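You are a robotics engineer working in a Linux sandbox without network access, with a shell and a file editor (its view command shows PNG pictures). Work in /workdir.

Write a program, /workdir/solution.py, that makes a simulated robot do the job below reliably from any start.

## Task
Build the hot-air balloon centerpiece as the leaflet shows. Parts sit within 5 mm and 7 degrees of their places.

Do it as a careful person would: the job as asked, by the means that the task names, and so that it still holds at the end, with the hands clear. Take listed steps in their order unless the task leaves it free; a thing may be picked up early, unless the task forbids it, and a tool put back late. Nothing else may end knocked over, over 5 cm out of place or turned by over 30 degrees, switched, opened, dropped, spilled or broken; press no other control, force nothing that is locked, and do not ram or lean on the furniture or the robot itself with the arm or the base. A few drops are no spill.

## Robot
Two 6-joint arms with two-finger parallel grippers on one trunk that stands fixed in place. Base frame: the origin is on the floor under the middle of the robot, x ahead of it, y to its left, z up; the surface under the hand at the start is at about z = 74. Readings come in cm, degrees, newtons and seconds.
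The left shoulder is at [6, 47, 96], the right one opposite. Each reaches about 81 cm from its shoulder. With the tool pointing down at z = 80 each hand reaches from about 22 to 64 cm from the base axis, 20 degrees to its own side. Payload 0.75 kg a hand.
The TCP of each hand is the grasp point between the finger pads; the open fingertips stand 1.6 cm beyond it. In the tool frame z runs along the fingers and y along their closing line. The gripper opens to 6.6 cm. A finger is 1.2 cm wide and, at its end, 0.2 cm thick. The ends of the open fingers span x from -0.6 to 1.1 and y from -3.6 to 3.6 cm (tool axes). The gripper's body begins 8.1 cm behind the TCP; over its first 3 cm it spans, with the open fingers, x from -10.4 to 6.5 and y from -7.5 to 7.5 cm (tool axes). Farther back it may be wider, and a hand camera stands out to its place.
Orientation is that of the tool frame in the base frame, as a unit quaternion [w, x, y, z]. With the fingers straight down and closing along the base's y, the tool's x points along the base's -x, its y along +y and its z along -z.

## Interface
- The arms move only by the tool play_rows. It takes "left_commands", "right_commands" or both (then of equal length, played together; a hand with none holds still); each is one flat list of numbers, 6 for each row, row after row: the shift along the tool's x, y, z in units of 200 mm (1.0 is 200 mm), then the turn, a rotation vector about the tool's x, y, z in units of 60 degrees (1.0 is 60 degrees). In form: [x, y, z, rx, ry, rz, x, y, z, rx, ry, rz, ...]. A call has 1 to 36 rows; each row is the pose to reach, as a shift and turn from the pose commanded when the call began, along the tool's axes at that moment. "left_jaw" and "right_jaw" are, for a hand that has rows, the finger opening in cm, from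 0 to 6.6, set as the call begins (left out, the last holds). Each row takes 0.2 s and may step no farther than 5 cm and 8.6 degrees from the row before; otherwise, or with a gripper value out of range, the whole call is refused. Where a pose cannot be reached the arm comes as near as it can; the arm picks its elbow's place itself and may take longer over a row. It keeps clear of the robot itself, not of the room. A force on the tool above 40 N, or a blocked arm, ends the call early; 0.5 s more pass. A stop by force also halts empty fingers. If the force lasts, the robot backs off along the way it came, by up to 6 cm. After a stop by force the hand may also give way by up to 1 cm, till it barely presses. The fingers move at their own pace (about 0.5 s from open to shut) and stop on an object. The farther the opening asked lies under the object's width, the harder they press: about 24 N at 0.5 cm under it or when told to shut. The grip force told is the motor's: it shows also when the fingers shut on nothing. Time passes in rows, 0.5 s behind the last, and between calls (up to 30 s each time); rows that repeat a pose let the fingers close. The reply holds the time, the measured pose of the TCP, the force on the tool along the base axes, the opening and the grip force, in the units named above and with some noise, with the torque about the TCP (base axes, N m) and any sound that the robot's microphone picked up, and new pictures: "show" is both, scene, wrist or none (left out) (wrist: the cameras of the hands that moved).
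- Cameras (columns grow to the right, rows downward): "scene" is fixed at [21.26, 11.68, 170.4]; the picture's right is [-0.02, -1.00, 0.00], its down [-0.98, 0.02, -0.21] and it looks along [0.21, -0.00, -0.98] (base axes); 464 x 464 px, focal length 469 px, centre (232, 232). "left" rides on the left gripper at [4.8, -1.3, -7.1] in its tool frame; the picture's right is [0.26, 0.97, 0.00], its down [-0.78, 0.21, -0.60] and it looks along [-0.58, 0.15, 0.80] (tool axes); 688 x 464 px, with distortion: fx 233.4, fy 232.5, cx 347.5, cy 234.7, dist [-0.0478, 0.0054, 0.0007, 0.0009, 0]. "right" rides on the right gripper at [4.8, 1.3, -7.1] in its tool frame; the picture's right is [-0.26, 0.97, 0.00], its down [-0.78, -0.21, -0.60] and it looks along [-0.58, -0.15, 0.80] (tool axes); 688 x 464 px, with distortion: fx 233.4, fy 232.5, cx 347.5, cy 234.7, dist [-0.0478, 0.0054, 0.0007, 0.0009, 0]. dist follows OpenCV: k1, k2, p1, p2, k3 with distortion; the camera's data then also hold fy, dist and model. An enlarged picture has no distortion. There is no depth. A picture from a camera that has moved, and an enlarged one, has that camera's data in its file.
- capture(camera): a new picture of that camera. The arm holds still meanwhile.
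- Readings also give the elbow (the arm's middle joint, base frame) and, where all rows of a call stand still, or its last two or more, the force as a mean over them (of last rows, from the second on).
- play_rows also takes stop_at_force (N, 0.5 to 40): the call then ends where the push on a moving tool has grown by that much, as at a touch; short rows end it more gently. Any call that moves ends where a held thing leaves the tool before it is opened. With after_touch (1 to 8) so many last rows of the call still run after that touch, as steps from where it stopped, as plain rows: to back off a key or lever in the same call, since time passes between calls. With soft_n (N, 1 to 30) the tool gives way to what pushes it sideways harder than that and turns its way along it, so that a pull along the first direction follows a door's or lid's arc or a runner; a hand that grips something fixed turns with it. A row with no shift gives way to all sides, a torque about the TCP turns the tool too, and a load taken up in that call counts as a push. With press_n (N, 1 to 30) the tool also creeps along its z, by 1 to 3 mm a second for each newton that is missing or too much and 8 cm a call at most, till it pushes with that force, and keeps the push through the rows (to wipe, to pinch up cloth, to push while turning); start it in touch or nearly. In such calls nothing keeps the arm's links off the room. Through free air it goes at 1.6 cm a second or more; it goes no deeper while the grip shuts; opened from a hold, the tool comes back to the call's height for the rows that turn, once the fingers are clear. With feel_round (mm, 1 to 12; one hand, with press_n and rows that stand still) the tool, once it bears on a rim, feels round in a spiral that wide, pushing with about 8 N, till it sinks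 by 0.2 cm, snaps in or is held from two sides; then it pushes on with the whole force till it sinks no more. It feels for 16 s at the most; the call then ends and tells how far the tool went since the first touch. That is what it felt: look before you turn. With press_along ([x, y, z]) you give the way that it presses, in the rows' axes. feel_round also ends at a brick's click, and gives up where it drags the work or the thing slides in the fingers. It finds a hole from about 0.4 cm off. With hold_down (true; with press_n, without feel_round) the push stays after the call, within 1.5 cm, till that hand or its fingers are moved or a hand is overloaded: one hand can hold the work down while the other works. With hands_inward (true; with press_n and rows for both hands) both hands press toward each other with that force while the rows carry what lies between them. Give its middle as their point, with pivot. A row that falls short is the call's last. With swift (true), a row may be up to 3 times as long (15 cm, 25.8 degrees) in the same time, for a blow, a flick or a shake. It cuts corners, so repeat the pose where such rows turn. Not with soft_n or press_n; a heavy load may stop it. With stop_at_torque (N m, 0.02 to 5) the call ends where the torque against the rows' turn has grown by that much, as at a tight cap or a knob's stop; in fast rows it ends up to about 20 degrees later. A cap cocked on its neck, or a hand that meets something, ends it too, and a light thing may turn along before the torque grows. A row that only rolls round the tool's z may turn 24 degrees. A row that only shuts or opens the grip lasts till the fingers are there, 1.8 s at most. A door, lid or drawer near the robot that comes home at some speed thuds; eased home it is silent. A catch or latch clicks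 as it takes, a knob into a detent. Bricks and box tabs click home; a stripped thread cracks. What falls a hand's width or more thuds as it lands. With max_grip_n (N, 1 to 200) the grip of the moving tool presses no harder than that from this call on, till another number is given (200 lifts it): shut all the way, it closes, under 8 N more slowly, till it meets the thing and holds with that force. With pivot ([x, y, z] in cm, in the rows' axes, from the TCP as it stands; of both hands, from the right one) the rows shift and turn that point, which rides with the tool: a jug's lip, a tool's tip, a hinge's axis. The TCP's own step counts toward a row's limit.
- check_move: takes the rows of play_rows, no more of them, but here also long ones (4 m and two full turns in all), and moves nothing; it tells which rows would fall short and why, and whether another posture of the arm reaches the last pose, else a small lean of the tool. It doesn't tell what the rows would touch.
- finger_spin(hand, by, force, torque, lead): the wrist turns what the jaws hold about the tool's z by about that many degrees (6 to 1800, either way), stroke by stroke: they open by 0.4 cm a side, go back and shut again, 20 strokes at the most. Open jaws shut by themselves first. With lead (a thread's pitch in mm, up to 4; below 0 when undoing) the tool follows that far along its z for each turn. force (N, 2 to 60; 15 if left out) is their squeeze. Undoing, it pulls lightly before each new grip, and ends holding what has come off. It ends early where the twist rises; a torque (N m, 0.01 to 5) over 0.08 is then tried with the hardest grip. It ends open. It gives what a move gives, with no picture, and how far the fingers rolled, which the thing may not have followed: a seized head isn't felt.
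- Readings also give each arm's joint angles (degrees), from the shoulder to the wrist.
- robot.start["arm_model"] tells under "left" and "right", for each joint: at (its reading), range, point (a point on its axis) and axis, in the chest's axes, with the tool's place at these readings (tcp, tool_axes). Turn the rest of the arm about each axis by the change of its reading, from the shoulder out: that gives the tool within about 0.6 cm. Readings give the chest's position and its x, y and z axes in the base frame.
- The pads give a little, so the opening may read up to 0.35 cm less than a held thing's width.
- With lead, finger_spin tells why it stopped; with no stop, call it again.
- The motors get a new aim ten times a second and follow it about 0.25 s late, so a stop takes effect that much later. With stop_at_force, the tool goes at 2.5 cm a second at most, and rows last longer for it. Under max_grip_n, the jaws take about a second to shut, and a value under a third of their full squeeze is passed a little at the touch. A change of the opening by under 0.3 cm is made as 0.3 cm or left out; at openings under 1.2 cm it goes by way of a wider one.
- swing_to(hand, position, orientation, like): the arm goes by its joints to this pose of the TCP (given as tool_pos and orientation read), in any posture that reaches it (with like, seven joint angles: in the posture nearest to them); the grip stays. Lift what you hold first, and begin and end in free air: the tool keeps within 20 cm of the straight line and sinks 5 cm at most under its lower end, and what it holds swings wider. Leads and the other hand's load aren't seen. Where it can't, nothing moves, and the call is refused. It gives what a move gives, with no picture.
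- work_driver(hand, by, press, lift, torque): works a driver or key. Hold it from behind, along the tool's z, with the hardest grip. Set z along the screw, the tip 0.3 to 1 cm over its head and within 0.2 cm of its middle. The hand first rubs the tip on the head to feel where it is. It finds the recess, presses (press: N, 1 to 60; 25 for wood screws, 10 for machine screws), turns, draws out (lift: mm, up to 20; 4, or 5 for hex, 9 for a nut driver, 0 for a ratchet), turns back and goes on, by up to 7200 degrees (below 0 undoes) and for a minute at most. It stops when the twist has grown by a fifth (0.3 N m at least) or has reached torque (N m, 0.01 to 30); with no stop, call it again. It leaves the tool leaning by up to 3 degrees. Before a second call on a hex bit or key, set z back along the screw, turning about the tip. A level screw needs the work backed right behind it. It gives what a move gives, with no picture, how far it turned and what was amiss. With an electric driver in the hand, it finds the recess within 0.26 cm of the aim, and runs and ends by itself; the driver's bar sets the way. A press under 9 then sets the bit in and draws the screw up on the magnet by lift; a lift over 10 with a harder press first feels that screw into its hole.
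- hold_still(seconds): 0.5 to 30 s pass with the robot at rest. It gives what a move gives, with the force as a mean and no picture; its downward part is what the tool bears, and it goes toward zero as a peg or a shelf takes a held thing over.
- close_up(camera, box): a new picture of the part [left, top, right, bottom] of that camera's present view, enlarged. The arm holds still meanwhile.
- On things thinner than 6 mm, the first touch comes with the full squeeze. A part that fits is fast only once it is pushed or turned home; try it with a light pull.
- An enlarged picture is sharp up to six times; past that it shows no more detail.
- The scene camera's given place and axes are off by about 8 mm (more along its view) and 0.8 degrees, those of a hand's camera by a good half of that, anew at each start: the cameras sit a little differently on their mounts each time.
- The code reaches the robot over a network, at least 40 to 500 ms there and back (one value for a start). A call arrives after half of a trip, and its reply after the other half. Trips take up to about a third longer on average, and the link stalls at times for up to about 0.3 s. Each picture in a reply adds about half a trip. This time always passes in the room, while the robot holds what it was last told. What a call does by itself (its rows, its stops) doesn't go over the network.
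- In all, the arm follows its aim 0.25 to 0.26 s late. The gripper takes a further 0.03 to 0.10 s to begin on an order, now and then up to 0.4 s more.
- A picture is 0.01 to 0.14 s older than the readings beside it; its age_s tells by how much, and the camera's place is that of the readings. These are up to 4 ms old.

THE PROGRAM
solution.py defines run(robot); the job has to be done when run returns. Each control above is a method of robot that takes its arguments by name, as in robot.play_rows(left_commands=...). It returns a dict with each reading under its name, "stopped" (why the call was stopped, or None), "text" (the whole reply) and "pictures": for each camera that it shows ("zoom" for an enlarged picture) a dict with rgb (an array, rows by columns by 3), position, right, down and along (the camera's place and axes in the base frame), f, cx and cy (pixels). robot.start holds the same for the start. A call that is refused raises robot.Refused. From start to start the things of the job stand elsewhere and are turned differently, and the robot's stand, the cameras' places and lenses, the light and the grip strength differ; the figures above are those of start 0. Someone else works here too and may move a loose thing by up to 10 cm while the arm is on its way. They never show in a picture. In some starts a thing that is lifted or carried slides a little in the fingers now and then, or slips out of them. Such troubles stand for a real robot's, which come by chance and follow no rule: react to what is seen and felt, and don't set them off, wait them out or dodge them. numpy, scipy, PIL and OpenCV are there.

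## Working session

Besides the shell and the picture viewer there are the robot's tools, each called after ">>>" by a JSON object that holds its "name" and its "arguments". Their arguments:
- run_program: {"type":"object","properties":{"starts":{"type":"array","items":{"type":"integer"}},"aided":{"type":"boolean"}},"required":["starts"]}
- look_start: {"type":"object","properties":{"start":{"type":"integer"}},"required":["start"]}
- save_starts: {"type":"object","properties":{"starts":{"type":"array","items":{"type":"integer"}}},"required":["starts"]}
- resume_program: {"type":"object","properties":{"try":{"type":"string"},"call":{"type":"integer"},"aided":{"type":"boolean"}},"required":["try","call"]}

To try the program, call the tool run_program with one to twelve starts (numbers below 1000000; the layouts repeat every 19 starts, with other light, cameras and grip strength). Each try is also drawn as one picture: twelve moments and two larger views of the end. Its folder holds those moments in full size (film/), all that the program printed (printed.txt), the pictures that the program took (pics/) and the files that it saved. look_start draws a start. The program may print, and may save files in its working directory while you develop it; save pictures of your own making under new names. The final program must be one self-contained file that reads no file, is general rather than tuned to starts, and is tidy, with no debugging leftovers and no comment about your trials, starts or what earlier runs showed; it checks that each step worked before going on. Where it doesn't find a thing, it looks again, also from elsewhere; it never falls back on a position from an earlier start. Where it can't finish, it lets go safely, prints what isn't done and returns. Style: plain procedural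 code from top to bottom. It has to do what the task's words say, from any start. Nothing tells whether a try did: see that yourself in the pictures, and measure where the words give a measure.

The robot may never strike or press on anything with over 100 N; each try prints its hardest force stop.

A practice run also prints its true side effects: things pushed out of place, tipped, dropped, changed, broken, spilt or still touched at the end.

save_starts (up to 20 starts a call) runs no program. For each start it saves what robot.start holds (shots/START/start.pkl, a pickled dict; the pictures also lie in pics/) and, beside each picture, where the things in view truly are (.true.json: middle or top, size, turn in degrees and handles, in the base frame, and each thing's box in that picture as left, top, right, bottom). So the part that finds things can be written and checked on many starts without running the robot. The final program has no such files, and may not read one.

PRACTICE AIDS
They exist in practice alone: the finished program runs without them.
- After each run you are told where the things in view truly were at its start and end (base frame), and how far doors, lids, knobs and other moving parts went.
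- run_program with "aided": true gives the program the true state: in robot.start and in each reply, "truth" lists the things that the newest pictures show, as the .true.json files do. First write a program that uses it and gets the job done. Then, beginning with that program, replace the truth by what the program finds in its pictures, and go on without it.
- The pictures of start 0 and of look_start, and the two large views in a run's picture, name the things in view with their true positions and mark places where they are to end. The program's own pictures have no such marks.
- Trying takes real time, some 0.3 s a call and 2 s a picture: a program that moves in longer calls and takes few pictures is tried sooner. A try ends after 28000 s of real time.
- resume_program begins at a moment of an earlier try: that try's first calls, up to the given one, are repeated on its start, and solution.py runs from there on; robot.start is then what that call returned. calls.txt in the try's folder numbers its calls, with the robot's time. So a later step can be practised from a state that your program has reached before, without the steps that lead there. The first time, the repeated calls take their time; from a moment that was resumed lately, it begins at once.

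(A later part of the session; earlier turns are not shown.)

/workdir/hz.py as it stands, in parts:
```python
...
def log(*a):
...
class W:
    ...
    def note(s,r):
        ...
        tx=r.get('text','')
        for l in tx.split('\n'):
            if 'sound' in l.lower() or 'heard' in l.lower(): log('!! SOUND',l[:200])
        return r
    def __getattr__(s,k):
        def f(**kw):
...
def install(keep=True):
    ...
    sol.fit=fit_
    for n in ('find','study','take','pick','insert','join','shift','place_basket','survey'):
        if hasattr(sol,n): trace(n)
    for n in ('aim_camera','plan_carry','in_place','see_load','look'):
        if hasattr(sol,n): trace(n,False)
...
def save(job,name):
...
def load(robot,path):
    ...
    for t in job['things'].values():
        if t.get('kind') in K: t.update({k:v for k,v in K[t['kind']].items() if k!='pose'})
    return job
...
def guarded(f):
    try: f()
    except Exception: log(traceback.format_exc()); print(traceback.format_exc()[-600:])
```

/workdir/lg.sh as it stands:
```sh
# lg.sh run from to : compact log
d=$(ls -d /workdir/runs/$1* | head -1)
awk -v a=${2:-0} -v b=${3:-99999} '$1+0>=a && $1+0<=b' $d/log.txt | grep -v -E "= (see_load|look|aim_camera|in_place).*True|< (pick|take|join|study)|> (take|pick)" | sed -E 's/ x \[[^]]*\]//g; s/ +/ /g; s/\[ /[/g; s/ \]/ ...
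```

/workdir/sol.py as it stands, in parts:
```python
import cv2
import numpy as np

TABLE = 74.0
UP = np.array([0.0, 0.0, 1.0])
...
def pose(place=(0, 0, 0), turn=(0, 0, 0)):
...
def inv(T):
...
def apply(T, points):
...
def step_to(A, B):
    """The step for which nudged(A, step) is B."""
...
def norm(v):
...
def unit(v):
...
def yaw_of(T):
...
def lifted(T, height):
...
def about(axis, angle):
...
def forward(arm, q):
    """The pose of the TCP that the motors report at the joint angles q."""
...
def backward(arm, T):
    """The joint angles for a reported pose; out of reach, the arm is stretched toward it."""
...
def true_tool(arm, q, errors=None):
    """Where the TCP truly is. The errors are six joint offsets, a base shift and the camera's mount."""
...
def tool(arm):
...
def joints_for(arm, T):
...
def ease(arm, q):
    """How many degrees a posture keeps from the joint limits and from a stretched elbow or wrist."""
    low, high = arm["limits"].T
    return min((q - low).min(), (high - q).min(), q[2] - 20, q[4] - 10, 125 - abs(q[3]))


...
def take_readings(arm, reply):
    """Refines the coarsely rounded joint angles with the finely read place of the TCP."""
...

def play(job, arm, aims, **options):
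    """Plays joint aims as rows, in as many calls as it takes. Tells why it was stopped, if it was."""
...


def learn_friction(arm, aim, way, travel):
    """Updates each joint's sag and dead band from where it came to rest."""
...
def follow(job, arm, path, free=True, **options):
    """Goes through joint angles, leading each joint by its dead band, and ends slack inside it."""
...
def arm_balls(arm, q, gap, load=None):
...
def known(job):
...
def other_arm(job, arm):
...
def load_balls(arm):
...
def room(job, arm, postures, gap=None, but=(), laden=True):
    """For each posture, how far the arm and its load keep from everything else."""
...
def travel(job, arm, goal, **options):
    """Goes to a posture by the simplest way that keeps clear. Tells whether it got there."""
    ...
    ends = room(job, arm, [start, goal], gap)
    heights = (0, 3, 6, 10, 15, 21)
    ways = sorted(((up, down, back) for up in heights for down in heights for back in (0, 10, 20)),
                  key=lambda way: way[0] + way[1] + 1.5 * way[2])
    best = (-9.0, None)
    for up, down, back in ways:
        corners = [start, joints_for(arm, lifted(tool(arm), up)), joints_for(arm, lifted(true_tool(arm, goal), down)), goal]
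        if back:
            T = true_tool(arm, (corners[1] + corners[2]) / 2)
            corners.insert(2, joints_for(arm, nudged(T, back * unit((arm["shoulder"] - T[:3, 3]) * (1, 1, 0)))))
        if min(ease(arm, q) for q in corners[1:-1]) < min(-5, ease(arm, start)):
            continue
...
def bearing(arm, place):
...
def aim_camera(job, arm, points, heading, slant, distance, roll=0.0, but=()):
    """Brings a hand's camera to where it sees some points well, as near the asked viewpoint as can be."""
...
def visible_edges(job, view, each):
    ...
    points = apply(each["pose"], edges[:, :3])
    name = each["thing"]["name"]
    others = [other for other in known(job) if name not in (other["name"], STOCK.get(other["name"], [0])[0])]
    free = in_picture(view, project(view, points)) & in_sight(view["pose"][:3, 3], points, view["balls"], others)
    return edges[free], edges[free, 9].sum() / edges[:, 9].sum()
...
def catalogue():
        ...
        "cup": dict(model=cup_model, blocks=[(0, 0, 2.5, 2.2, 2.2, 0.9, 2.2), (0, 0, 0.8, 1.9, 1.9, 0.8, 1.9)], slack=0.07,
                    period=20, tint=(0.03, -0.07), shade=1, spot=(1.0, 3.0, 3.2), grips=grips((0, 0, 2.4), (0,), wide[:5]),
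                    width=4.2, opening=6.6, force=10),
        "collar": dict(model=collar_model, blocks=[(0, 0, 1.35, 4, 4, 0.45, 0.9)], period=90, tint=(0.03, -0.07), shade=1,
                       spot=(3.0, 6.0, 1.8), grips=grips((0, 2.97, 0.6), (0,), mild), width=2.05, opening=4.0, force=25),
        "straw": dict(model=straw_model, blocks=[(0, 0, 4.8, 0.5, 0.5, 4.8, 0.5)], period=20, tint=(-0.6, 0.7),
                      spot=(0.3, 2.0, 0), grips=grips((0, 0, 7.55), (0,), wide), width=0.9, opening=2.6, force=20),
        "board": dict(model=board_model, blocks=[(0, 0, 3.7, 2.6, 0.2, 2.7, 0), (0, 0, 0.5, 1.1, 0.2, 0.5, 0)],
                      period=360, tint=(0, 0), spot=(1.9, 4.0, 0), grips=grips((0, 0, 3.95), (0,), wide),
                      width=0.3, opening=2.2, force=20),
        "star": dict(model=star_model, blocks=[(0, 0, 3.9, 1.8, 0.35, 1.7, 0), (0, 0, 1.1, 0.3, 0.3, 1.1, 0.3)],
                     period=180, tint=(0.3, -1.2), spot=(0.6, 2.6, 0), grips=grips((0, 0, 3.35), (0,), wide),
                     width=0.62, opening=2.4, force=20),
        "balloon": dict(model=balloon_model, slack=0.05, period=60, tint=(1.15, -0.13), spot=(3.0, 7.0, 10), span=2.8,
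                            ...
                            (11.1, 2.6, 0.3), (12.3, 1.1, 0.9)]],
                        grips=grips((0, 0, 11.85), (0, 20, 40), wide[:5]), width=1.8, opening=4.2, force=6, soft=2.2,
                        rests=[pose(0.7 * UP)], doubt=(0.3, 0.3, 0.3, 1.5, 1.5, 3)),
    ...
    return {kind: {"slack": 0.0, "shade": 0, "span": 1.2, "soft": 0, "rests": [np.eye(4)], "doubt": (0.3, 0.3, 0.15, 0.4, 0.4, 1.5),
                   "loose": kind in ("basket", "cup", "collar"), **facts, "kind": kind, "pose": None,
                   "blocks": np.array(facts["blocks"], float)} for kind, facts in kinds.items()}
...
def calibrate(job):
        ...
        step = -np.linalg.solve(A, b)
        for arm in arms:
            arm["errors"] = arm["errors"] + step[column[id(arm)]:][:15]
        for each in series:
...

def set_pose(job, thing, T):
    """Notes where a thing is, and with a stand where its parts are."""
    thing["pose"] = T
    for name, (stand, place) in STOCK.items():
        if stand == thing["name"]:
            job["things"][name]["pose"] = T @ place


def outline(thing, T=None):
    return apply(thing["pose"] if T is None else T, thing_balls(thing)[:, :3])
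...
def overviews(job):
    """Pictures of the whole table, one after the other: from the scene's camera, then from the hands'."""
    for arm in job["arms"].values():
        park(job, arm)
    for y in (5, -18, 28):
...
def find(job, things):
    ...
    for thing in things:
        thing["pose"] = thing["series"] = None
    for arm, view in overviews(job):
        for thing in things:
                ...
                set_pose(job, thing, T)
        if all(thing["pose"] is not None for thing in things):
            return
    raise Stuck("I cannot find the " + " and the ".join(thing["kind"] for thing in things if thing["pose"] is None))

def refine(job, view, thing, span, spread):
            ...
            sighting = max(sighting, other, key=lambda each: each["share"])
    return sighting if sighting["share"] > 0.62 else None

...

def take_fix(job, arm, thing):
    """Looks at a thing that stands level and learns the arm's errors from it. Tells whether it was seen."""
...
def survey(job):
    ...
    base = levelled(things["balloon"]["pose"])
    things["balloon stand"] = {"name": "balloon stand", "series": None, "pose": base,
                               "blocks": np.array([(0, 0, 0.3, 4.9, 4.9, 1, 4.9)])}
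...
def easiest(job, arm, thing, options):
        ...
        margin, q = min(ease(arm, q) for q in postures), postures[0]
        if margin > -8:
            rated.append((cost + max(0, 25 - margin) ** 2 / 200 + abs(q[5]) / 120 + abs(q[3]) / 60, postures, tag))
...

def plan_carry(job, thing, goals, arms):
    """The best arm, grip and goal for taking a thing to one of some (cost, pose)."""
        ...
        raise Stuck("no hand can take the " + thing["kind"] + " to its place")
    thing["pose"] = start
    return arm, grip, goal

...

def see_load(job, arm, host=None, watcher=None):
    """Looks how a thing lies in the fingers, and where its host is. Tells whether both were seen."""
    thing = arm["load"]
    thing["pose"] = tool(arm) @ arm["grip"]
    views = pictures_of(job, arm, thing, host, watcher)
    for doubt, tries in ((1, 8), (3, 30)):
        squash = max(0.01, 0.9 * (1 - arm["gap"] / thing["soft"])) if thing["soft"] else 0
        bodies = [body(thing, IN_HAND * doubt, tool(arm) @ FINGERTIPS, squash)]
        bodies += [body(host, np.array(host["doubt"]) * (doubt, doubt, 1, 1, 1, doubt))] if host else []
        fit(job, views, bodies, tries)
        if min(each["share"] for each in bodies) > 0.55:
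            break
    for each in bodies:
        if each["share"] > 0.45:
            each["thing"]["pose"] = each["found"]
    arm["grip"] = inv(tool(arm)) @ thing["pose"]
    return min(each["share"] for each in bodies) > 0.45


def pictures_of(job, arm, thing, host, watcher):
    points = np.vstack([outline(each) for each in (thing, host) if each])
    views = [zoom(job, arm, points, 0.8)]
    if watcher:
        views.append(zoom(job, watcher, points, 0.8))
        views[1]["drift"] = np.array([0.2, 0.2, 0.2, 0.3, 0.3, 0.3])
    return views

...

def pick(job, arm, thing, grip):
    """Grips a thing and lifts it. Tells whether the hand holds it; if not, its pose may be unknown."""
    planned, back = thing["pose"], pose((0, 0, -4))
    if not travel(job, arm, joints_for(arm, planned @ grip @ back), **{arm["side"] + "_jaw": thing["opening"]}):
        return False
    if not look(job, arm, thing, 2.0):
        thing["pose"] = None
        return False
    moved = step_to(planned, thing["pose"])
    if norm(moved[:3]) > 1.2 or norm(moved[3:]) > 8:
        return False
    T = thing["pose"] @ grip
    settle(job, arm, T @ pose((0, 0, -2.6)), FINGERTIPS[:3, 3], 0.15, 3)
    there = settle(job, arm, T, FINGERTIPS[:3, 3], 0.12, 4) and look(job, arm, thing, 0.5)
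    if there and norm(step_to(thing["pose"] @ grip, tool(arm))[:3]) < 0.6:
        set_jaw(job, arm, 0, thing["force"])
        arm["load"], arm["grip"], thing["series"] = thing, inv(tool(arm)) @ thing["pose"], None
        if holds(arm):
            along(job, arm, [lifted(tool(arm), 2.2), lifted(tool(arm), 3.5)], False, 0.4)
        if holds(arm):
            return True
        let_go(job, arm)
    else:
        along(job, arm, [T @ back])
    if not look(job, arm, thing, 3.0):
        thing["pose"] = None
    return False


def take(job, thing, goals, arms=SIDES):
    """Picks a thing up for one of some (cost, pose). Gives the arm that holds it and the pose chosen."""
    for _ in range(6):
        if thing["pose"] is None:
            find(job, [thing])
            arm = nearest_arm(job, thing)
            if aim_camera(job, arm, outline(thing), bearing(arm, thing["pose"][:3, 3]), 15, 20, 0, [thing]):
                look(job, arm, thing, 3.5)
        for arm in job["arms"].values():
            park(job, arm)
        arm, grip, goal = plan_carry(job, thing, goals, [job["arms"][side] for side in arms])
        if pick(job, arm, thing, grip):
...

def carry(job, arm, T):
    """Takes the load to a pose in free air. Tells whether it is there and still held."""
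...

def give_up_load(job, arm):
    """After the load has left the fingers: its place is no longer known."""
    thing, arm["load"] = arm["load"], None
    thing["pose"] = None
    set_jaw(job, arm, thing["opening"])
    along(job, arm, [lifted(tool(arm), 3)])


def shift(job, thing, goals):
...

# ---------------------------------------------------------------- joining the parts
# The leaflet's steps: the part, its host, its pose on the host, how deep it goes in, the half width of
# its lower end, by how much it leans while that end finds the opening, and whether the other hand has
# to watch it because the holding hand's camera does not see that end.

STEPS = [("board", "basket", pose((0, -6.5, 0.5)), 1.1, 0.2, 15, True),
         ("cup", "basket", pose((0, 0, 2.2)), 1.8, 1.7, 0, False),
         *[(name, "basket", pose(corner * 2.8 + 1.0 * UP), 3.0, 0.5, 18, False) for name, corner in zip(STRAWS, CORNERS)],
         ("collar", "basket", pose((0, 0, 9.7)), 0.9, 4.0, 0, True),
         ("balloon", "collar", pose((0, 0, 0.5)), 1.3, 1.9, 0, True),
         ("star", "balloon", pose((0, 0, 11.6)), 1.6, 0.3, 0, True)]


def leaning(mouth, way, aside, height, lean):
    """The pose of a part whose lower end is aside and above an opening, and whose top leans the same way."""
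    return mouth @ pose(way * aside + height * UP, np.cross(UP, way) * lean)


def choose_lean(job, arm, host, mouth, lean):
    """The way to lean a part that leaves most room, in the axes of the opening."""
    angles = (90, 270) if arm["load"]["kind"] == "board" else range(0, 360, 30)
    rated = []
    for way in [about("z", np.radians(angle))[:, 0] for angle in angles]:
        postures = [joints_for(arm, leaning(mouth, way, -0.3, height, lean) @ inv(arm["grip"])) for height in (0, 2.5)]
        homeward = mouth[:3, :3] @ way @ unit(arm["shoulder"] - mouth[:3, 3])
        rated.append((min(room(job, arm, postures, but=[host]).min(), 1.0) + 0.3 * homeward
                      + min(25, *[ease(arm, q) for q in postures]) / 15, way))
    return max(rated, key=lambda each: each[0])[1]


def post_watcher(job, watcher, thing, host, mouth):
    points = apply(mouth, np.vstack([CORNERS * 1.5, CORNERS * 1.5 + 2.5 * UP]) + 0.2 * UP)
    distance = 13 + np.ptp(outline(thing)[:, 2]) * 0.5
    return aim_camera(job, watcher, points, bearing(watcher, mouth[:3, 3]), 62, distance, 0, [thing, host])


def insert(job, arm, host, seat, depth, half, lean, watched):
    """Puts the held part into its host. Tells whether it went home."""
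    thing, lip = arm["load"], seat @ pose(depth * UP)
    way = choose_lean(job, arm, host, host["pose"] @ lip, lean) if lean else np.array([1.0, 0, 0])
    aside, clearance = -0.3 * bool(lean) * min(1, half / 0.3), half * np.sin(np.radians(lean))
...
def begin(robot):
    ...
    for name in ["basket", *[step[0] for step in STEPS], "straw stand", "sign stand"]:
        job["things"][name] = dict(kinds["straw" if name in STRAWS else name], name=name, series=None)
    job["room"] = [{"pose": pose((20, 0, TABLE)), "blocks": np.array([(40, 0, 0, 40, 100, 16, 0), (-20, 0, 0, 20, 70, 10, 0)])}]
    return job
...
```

```bash
cd /workdir && python3 - <<'EOF'
def sub(p,o,n):
    s=open(p).read(); assert o in s,(p,o); open(p,'w').write(s.replace(o,n))
def between(p,a,b,n):
    s=open(p).read(); i=s.index(a); j=s.index(b,i) if b else len(s); open(p,'w').write(s[:i]+n+s[j:])
sub('src/10_base.py','import numpy as np\n','import numpy as np\nfrom scipy.spatial.transform import Rotation\n')
sub('src/20_arm.py','''    return min((q - low).min(), (high - q).min(), q[2] - 20, q[4] - 10, 125 - abs(q[3]))''',
 '''    return min((q - low).min() - 2, (high - q).min() - 2, q[2] - 24, q[4] - 8, 130 - abs(q[3]))''')
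between('src/30_move.py','def play','def learn_friction','''def note_reply(job, reply):
    job["reply"] = reply
    for arm in job["arms"].values():
        take_readings(arm, reply)


def start_afresh(job, arm):
    """Commands the pose that the arm is in, after rows that it could not follow."""
    side = arm["side"]
    place, turn, angles = (job["reply"][side + key] for key in ("_tool_pos", "_orientation", "_joint angles"))
    arm["command"] = pose(place, Rotation.from_quat(np.roll(turn, -1)).as_rotvec(degrees=True))
    arm["doubt"][:, 0, 0] += 0.3
    if not job["reply"]["stopped"]:
        try:
            note_reply(job, job["robot"].swing_to(hand=side, position=place, orientation=turn, like=angles))
        except job["robot"].Refused:
            pass


def play(job, arm, aims, **options):
    """Plays joint aims as rows, in as many calls as it takes. Tells why it was stopped, if it was."""
    side, poses = arm["side"], []
    last = backward(arm, arm["command"])
    for aim in np.clip(aims, arm["limits"][:, 0] + (1, 1, 19, 1, 1, 1), arm["limits"][:, 1] - 1):
        step = step_to(forward(arm, last), forward(arm, aim))
        count = int(max(norm(step[:3]) / 3.6, norm(step[3:]) / 7.0)) + 1
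        poses += [forward(arm, last + (aim - last) * (k + 1) / count) for k in range(count)]
        last = aim
    while poses:
        rows, origin = [], inv(arm["command"])
        while poses and len(rows) < 36 and (not rows or norm(rows[-1][3:]) < 2.5):
            arm["command"] = poses.pop(0)
            rows.append(step_to(np.eye(4), origin @ arm["command"]) / [20, 20, 20, 60, 60, 60])
        options[side + "_commands"] = np.ravel(rows).tolist()
        reply = job["robot"].play_rows(**options)
        options.pop(side + "_jaw", None)
        note_reply(job, reply)
        if reply["stopped"] or "out of reach" in reply["text"]:
            start_afresh(job, arm)
            return reply["stopped"] or "out of reach"
    return None


''')
# travel keeps above loose things
sub('src/35_room.py','''    heights = (0, 3, 6, 10, 15, 21)
''','''    heights = (0, 3, 6, 10, 15, 21)
    far = norm((forward(arm, goal) - forward(arm, start))[:2, 3]) > 4
    rise, fall = (far * max(0, TABLE + 5.5 - arm_balls(arm, q, gap, load_balls(arm))[:, 2].min()) for q in (start, goal))
''')
sub('src/35_room.py','''        corners = [start, joints_for(arm, lifted(tool(arm), up)), joints_for(arm, lifted(true_tool(arm, goal), down)), goal]
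''','''        corners = [start, joints_for(arm, lifted(tool(arm), rise + up)),
                   joints_for(arm, lifted(true_tool(arm, goal), fall + down)), goal]
''')
sub('src/35_room.py','< min(-5, ease(arm, start)):','< min(0, ease(arm, start) - 0.1):')
sub('src/80_handle.py','if margin > -8:','if margin > 1:')
# mounts
between('src/70_find.py','def set_pose','def outline','''def set_pose(job, thing, T):
    """Notes where a thing is, and with it the parts that sit on it."""
    thing["pose"] = T
    for other in job["things"].values():
        if other["host"] == thing["name"]:
            set_pose(job, other, None if T is None else T @ other["seat"])


''')
sub('src/70_find.py','''        thing["pose"] = thing["series"] = None
''','''        thing["series"] = thing["host"] = None
        set_pose(job, thing, None)
''')
sub('src/70_find.py','''"series": None, "pose": base,''','''"series": None, "host": None, "pose": base,''')
sub('src/42_edges.py','''    name = each["thing"]["name"]
    others = [other for other in known(job) if name not in (other["name"], STOCK.get(other["name"], [0])[0])]
''','''    name = each["thing"]["name"]
    others = [other for other in known(job) if other["name"] != name and not (other["host"] == name and "stand" in name)]
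''')
sub('src/90_main.py','''        job["things"][name] = dict(kinds["straw" if name in STRAWS else name], name=name, series=None)
''','''        host, seat = STOCK.get(name, (None, None))
        job["things"][name] = dict(kinds["straw" if name in STRAWS else name], name=name, host=host, seat=seat, series=None)
''')
sub('src/70_find.py','''    return sighting if sighting["share"] > 0.62 else None''','''    return sighting if sighting["share"] > 0.62 and sighting["in view"] > 0.2 else None''')
sub('src/70_find.py','''def take_fix''','''def locate(job, thing):
    """Looks for a thing from several sides where it was last, and then all over the table."""
    for attempt in range(9):
        if thing["pose"] is None or attempt % 3 == 2:
            find(job, [thing])
        free = [arm for arm in job["arms"].values() if not arm["load"]]
        arm = min(free, key=lambda arm: norm(arm["shoulder"] - thing["pose"][:3, 3]))
        park(job, other_arm(job, arm))
        heading = bearing(arm, thing["pose"][:3, 3]) + (0, 45, 0, -45)[attempt % 4]
        distance = 17 + np.ptp(outline(thing)[:, 2]) / 2
        if aim_camera(job, arm, outline(thing), heading, 20 + 15 * (attempt % 2), distance, 0, [thing]) and look(job, arm, thing, 3.5):
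            return
    raise Stuck("I cannot see the " + thing["kind"] + " well")


def take_fix''')
sub('src/70_find.py','''        if all(thing["pose"] is not None for thing in things):
            return
''','''        if all(thing["pose"] is not None for thing in things):
            return
''')
between('src/80_handle.py','def see_load','def pictures_of','''def see_load(job, arm, host=None, watcher=None):
    """Looks how a thing lies in the fingers, and where its host is. Gives those of the two that were not seen."""
    thing = arm["load"]
    set_pose(job, thing, tool(arm) @ arm["grip"])
    views = pictures_of(job, arm, thing, host, watcher)
    squash = max(0.01, 0.9 * (1 - arm["gap"] / thing["soft"])) if thing["soft"] else 0
    guess = host
    for doubt, tries in ((1, 8), (3, 30)):
        bodies = [body(thing, IN_HAND * doubt, tool(arm) @ FINGERTIPS, squash)]
        bodies += [body(guess, np.array(host["doubt"]) * (doubt, doubt, 1, doubt, doubt, doubt))] if host else []
        fit(job, views, bodies, tries)
        if min(each["share"] for each in bodies) > 0.58:
            break
        if host and bodies[1]["share"] < 0.58:
            guess = dict(host, pose=search(views[-1], host, host["pose"], 2.5, (-8, -4, 0, 4, 8), 25)[1])
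    missed = []
    for each, which in zip(bodies, (thing, host)):
        if each["share"] > 0.45:
            set_pose(job, which, each["found"])
        else:
            missed.append(which["name"])
    arm["grip"] = inv(tool(arm)) @ thing["pose"]
    return missed


''')
between('src/80_handle.py','def pick','def carry','''def pick(job, arm, thing, grip):
    """Grips a thing and lifts it. Tells whether the hand holds it."""
    planned, back = thing["pose"], pose((0, 0, -4))
    if not travel(job, arm, joints_for(arm, planned @ grip @ back), **{arm["side"] + "_jaw": thing["opening"]}):
        return False
    if not look(job, arm, thing, 2.0):
        return False
    moved = step_to(planned, thing["pose"])
    if norm(moved[:3]) > 1.2 or norm(moved[3:]) > 8:
        return False
    T = thing["pose"] @ grip
    settle(job, arm, T @ pose((0, 0, -2.6)), FINGERTIPS[:3, 3], 0.15, 3)
    there = settle(job, arm, T, FINGERTIPS[:3, 3], 0.12, 4) and look(job, arm, thing, 0.5)
    if not there or norm(step_to(thing["pose"] @ grip, tool(arm))[:3]) > 0.6:
        along(job, arm, [T @ back])
        return False
    set_jaw(job, arm, 0, thing["force"])
    arm["load"], arm["grip"] = thing, inv(tool(arm)) @ thing["pose"]
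    if holds(arm):
        draw = 3.2 if thing["host"] else 1.5
        thing["series"] = thing["host"] = None
        along(job, arm, [lifted(tool(arm), draw), lifted(tool(arm), 3.8)], False, 0.4)
    if not holds(arm):
        let_go(job, arm)
    return bool(arm["load"])


def take(job, thing, goals):
    """Picks a thing up for one of some (cost, pose). Gives the arm that holds it and the pose chosen."""
    for attempt in range(6):
        if attempt or thing["pose"] is None:
            locate(job, thing)
        for arm in job["arms"].values():
            park(job, arm)
        arm, grip, goal = plan_carry(job, thing, goals)
        if pick(job, arm, thing, grip):
            return arm, goal
    raise Stuck("I cannot pick up the " + thing["kind"])


''')
sub('src/80_handle.py','def plan_carry(job, thing, goals, arms):','def plan_carry(job, thing, goals):')
sub('src/80_handle.py','''    for arm in arms:
        for grip''','''    for arm in job["arms"].values():
        for grip''')
sub('src/80_handle.py','''    thing["pose"] = start
''','''    set_pose(job, thing, start)
''')
sub('src/80_handle.py','''        give_up_load(job, arm)
        find(job, [thing])
        return
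    let_go(job, arm)
    thing["pose"] = goal
    if not look(job, arm, thing, 3.0):
        find(job, [thing])
''','''        give_up_load(job, arm)
    else:
        let_go(job, arm)
        set_pose(job, thing, goal)
    if thing["pose"] is None or not look(job, arm, thing, 3.0):
        locate(job, thing)
''')
open('src/85_insert.py','w').write('''
# ---------------------------------------------------------------- joining the parts
# The leaflet's steps: the part, its host, its pose on the host, and how deep it goes in.

STEPS = [("board", "basket", pose((0, -6.5, 0.5)), 1.1), ("cup", "basket", pose((0, 0, 2.2)), 1.8),
         *[(name, "basket", pose(corner * 2.8 + UP), 3.0) for name, corner in zip(STRAWS, CORNERS)],
         ("collar", "basket", pose((0, 0, 9.7)), 0.9), ("balloon", "collar", pose((0, 0, 0.5)), 1.3),
         ("star", "balloon", pose((0, 0, 11.6)), 1.6)]


def tool_for(arm, mouth, way, aside, height, lean=0.0):
    """The tool's pose when the load's lower end is aside and above an opening, and its top leans the same way."""
    return mouth @ pose(way * aside + height * UP, np.cross(UP, way) * lean) @ inv(arm["grip"])


def lean_ways(job, arm, host, mouth):
    """The ways in which the load may lean, in the axes of the opening, best first."""
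    thing, rated = arm["load"], []
    for way in [about("z", np.radians(angle))[:, 0] for angle in thing["leans"]]:
        postures = [joints_for(arm, tool_for(arm, mouth, way, -0.3, height, thing["lean"])) for height in (0, 2.5)]
        homeward = mouth[:3, :3] @ way @ unit(arm["shoulder"] - mouth[:3, 3])
        margin = min(25, *[ease(arm, q) for q in postures])
        rated.append((min(room(job, arm, postures, but=[host]).min(), 1.0) + 0.3 * homeward + margin / 15 - 3 * (margin < 0), way))
    rated.sort(key=lambda each: -each[0])
    return [way for merit, way in rated[:3] if merit > rated[0][0] - 0.6]


def post_watcher(job, arm, host, mouth):
    """Where the holding hand's camera cannot see the load's lower end, brings the other hand's there."""
    thing, watcher = arm["load"], other_arm(job, arm)
    points = apply(mouth, np.vstack([CORNERS * 1.5, CORNERS * 1.5 + 2.5 * UP]) + 0.2 * UP)
    distance = 13 + np.ptp(outline(thing)[:, 2]) * 0.5
    heading = bearing(watcher, mouth[:3, 3])
    return watcher if thing["watched"] and aim_camera(job, watcher, points, heading, 62, distance, 0, [thing, host]) else None


def enter(job, arm, host, lip, way, watcher):
    """Brings the load's lower end into an opening: a leaning part dips an edge in, sweeps it against the
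    far wall and straightens. Tells whether it is in, or gives None if part or host was lost from sight."""
    lean, sweep, dip = (arm["load"][key] for key in ("lean", "sweep", "dip"))

    def at(aside, height, part=1.0):
        return tool_for(arm, host["pose"] @ lip, way, aside * sweep, height, lean * part)

    def tip():
        return apply(inv(host["pose"] @ lip), apply(tool(arm), arm["grip"][:3, 3]))

    for _ in range(5):
        if not holds(arm) or see_load(job, arm, host, watcher):
            return None
        off = tip() - way * -sweep - (0.35 + dip) * UP
        if norm(off[:2]) < 0.35 and abs(off[2]) < 0.6:
            break
        settle(job, arm, at(-1, 0.6 + dip), arm["grip"][:3, 3], 0.15, 3)
    settle(job, arm, at(-1, 0.35 + dip), arm["grip"][:3, 3], 0.07, 8)
    along(job, arm, [at(-0.85, 0), at(0.7, -0.3), at(0.5, -0.45, 0.5), at(0.15, -0.8, 0)] if lean else [at(0, -0.7)], False, 0.1)
    if not see_load(job, arm, host, watcher) and tip()[2] < -0.3 and norm(tip()[:2]) < 0.4:
        return True
    along(job, arm, [lifted(tool(arm), 0.9 - min(0, tip()[2]))], False, 0.2)
    return False


def lower(job, arm, mouth, depth):
    """Lets the load down its opening in short steps, so that little strain builds up if it sticks."""
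    for _ in range(int(depth / 0.6) + 2):
        x, y, z = apply(inv(mouth), apply(tool(arm), arm["grip"][:3, 3]))
        if z > 0.15 - depth:
            along(job, arm, [mouth @ pose((x / 2, y / 2, max(z - 0.7, -depth - 0.15))) @ inv(arm["grip"])], False, 0.2)


def insert(job, arm, host, seat, depth):
    """Puts the held part into its host and lets go. Tells whether it got that far."""
    thing, lip = arm["load"], seat @ pose(depth * UP)
    for attempt in range(4):
        ways = lean_ways(job, arm, host, host["pose"] @ lip)
        way = ways[attempt % len(ways)]
        park(job, other_arm(job, arm))
        if not carry(job, arm, tool_for(arm, host["pose"] @ lip, way, 0, 2.5, thing["lean"]) @ arm["grip"]):
            return False
        watcher, inside = post_watcher(job, arm, host, host["pose"] @ lip), False
        for _ in range(4):
            inside = enter(job, arm, host, lip, way, watcher)
            if inside is not False:
                break
        if inside:
            lower(job, arm, host["pose"] @ lip, depth)
            let_go(job, arm)
            return True
        if not holds(arm):
            return False
        along(job, arm, [lifted(tool(arm), 2.5)])
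        if inside is None:
            park(job, other_arm(job, arm))
            locate(job, host)
    return False


def inspect(job, arm, thing, host, seat):
    """Looks from the side how a part sits on its host. Gives its step from the seat, or None if it is not seen."""
    released = thing["pose"]
    park(job, other_arm(job, arm))
    for turn, slant in ((0, 50), (45, 40), (-45, 40)):
        set_pose(job, thing, host["pose"] @ seat)
        points = outline(thing)
        distance = 14 + np.ptp(points[:, 2]) * 0.6
        if aim_camera(job, arm, points, bearing(arm, points[0]) + turn, slant, distance, 0, [thing, host]):
            views = pictures_of(job, arm, thing, host, None)
            pairs = [[body(dict(thing, pose=T), (0.3, 0.3, 0.3, 2, 2, 3)), body(host, host["doubt"])] for T in (thing["pose"], released)]
            for bodies in pairs:
                fit(job, views, bodies, 8)
            part, base = max(pairs, key=lambda bodies: bodies[0]["share"] + bodies[1]["share"])
            if min(part["share"], base["share"]) > 0.55:
                set_pose(job, host, base["found"])
                set_pose(job, thing, part["found"])
                return min((step_to(T, part["found"]) for T in twins(thing, base["found"] @ seat)), key=lambda step: abs(step[5]))
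    return None


def join(job, name, host_name, seat, depth):
    thing, host = job["things"][name], job["things"][host_name]
    for _ in range(4):
        squared = pose(turn=(0, 0, yaw_of(job["things"]["basket"]["pose"]) - yaw_of(host["pose"]))) @ seat
        arm, goal = take(job, thing, [(0, host["pose"] @ squared)])
        if insert(job, arm, host, inv(host["pose"]) @ goal, depth):
            off = inspect(job, arm, thing, host, squared)
            if off is not None and norm(off[:3]) < 0.4 and norm(off[3:5]) < 5 and (thing["period"] <= 20 or abs(off[5]) < 5):
                thing["host"], thing["seat"] = host_name, inv(host["pose"]) @ thing["pose"]
                return
        elif not holds(arm):
            give_up_load(job, arm)
        else:
            break
    raise Stuck("the " + thing["kind"] + " does not go into its place")

''')
p='src/50_parts.py'
sub(p,'width=0.9, opening=2.6, force=20)','width=0.9, opening=2.6, force=20,\n                      lean=18, leans=range(0, 360, 30), sweep=0.3, dip=0.15)')
sub(p,'width=0.3, opening=2.2, force=20)','width=0.3, opening=2.2, force=20, lean=18, leans=(50, 130, 230, 310), sweep=0.42, dip=0.24, watched=True)')
sub(p,'width=0.62, opening=2.4, force=20)','width=0.62, opening=2.4, force=20, watched=True)')
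sub(p,'force=6, soft=2.2,','force=6, soft=2.2, watched=True,')
sub(p,'grips((0, 2.97, 0.6), (0,), mild), width=2.05, opening=4.0, force=25)','grips((0, 2.97, 0.6), (0,), wide), width=2.05, opening=4.0, force=25,\n                       watched=True, doubt=(0.3, 0.3, 0.2, 1, 1, 2))')
sub(p,'grips((0, 0, 2.4), (0,), wide[:5])','grips((0, 0, 2.4), (0,), wide)')
sub(p,'''"loose": kind in''','''"lean": 0, "leans": (0,), "sweep": 0, "dip": 0, "watched": False, "loose": kind in''')
sub('hz.py',"('aim_camera','plan_carry','in_place','see_load','look')","('aim_camera','plan_carry','inspect','see_load','look')")
sub('hz.py',"('find','study','take','pick','insert','join','shift','place_basket','survey')","('find','study','take','pick','insert','join','shift','place_basket','survey','locate','enter')")
sub('hz.py',"        for l in tx.split('\\n'):\n","        for l in tx.split('\\n'):\n            if 'out of reach' in l: log('!! SHORT',l[:200])\n")
sub('hz.py',"        if t.get('kind') in K: t.update({k:v for k,v in K[t['kind']].items() if k!='pose'})","        if t.get('kind') in K: t.update({k:v for k,v in K[t['kind']].items() if k!='pose'})")
sub('hz.py',"except Exception: log(traceback.format_exc()); print(traceback.format_exc()[-600:])","except Exception: tb=traceback.format_exc().split('\\n'); log('!! '+' / '.join(l.strip() for l in tb if 'sol.py' in l),tb[-2]); print(tb[-2])")
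EOF
sh build.sh; sed -i 's/in_place).\*True/xx).*True|see_load.*\\[\\]/' lg.sh; cat > solution.py <<'EOF'
import sys; sys.path.insert(0,'/workdir')
from hz import *
def run(robot):
    install(); robot=W(robot)
    def go():
        job=sol.begin(robot)
        sol.prepare(job); save(job,'s0')
        for a in job['arms'].values(): log(a['errors'])
        for k,step in enumerate(sol.STEPS):
            sol.join(job,*step); save(job,f's{k+1}')
    guarded(go)
EOF
cp solution.py tmp/full.py
```

```text
(no output)
```

>>> {"name": "run_program", "arguments": {"starts": [0], "aided": true}}

```text
start 0: the program ran to its end; ended at 1019 s after 413 calls; force stops 0; side effects: none; picture: runs/024_start0/film.png
truly, at the start (base frame, cm): wooden balloon basket middle [34.8, 10.7, 76.0], turned 6.0 degrees; yellow mint cup middle [33.8, 30.9, 75.7], turned 61.0 degrees; wide blue straw middle [43.9, 31.6, 79.4], turned -90.0 degrees; wide blue straw middle [49.1, 31.6, 79.4], turned -90.0 degrees; wide blue straw middle [43.9, 26.4, 79.4], turned -90.0 degrees; wide blue straw middle [49.1, 26.4, 79.4], turned -90.0 degrees; white balloon collar middle [48.8, 0.2, 74.9], turned 168.0 degrees; striped paper balloon middle [53.0, -12.5, 81.3], turned -90.0 degrees; gold star topper middle [57.5, 24.8, 77.4], turned -90.0 degrees; small chalkboard middle [57.5, 18.2, 77.9], turned -90.0 degrees
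truly, at the end (base frame, cm): wooden balloon basket middle [34.1, -0.2, 76.0], turned -29.0 degrees; yellow mint cup middle [35.0, 1.5, 77.9], turned 50.0 degrees; wide blue straw middle [33.8, 5.2, 79.8], turned -123.0 degrees; wide blue straw middle [38.8, 2.5, 79.8], turned -123.0 degrees; wide blue straw middle [31.2, 0.3, 79.8], turned -146.0 degrees; wide blue straw middle [36.1, -2.4, 79.8], turned -122.0 degrees; white balloon collar middle [35.0, 1.4, 84.6], turned 151.0 degrees; striped paper balloon middle [35.0, 1.4, 90.9], turned -89.0 degrees; gold star topper middle [35.0, 1.4, 98.7], turned -29.0 degrees; small chalkboard middle [31.8, -4.3, 77.7], turned -29.0 degrees; pink cart wheel middle [34.5, -54.7, 79.1], turned -90.0 degrees; pink cart wheel middle [34.5, -44.3, 79.1], turned -90.0 degrees; white scalloped rail middle [40.5, -49.5, 76.5], turned -90.0 degrees; white cart upright middle [53.0, -54.0, 81.7], turned -90.0 degrees; white scalloped rail middle [46.5, -49.5, 76.5], turned -90.0 degrees; white cart upright middle [53.0, -45.0, 81.7], turned -90.0 degrees
```

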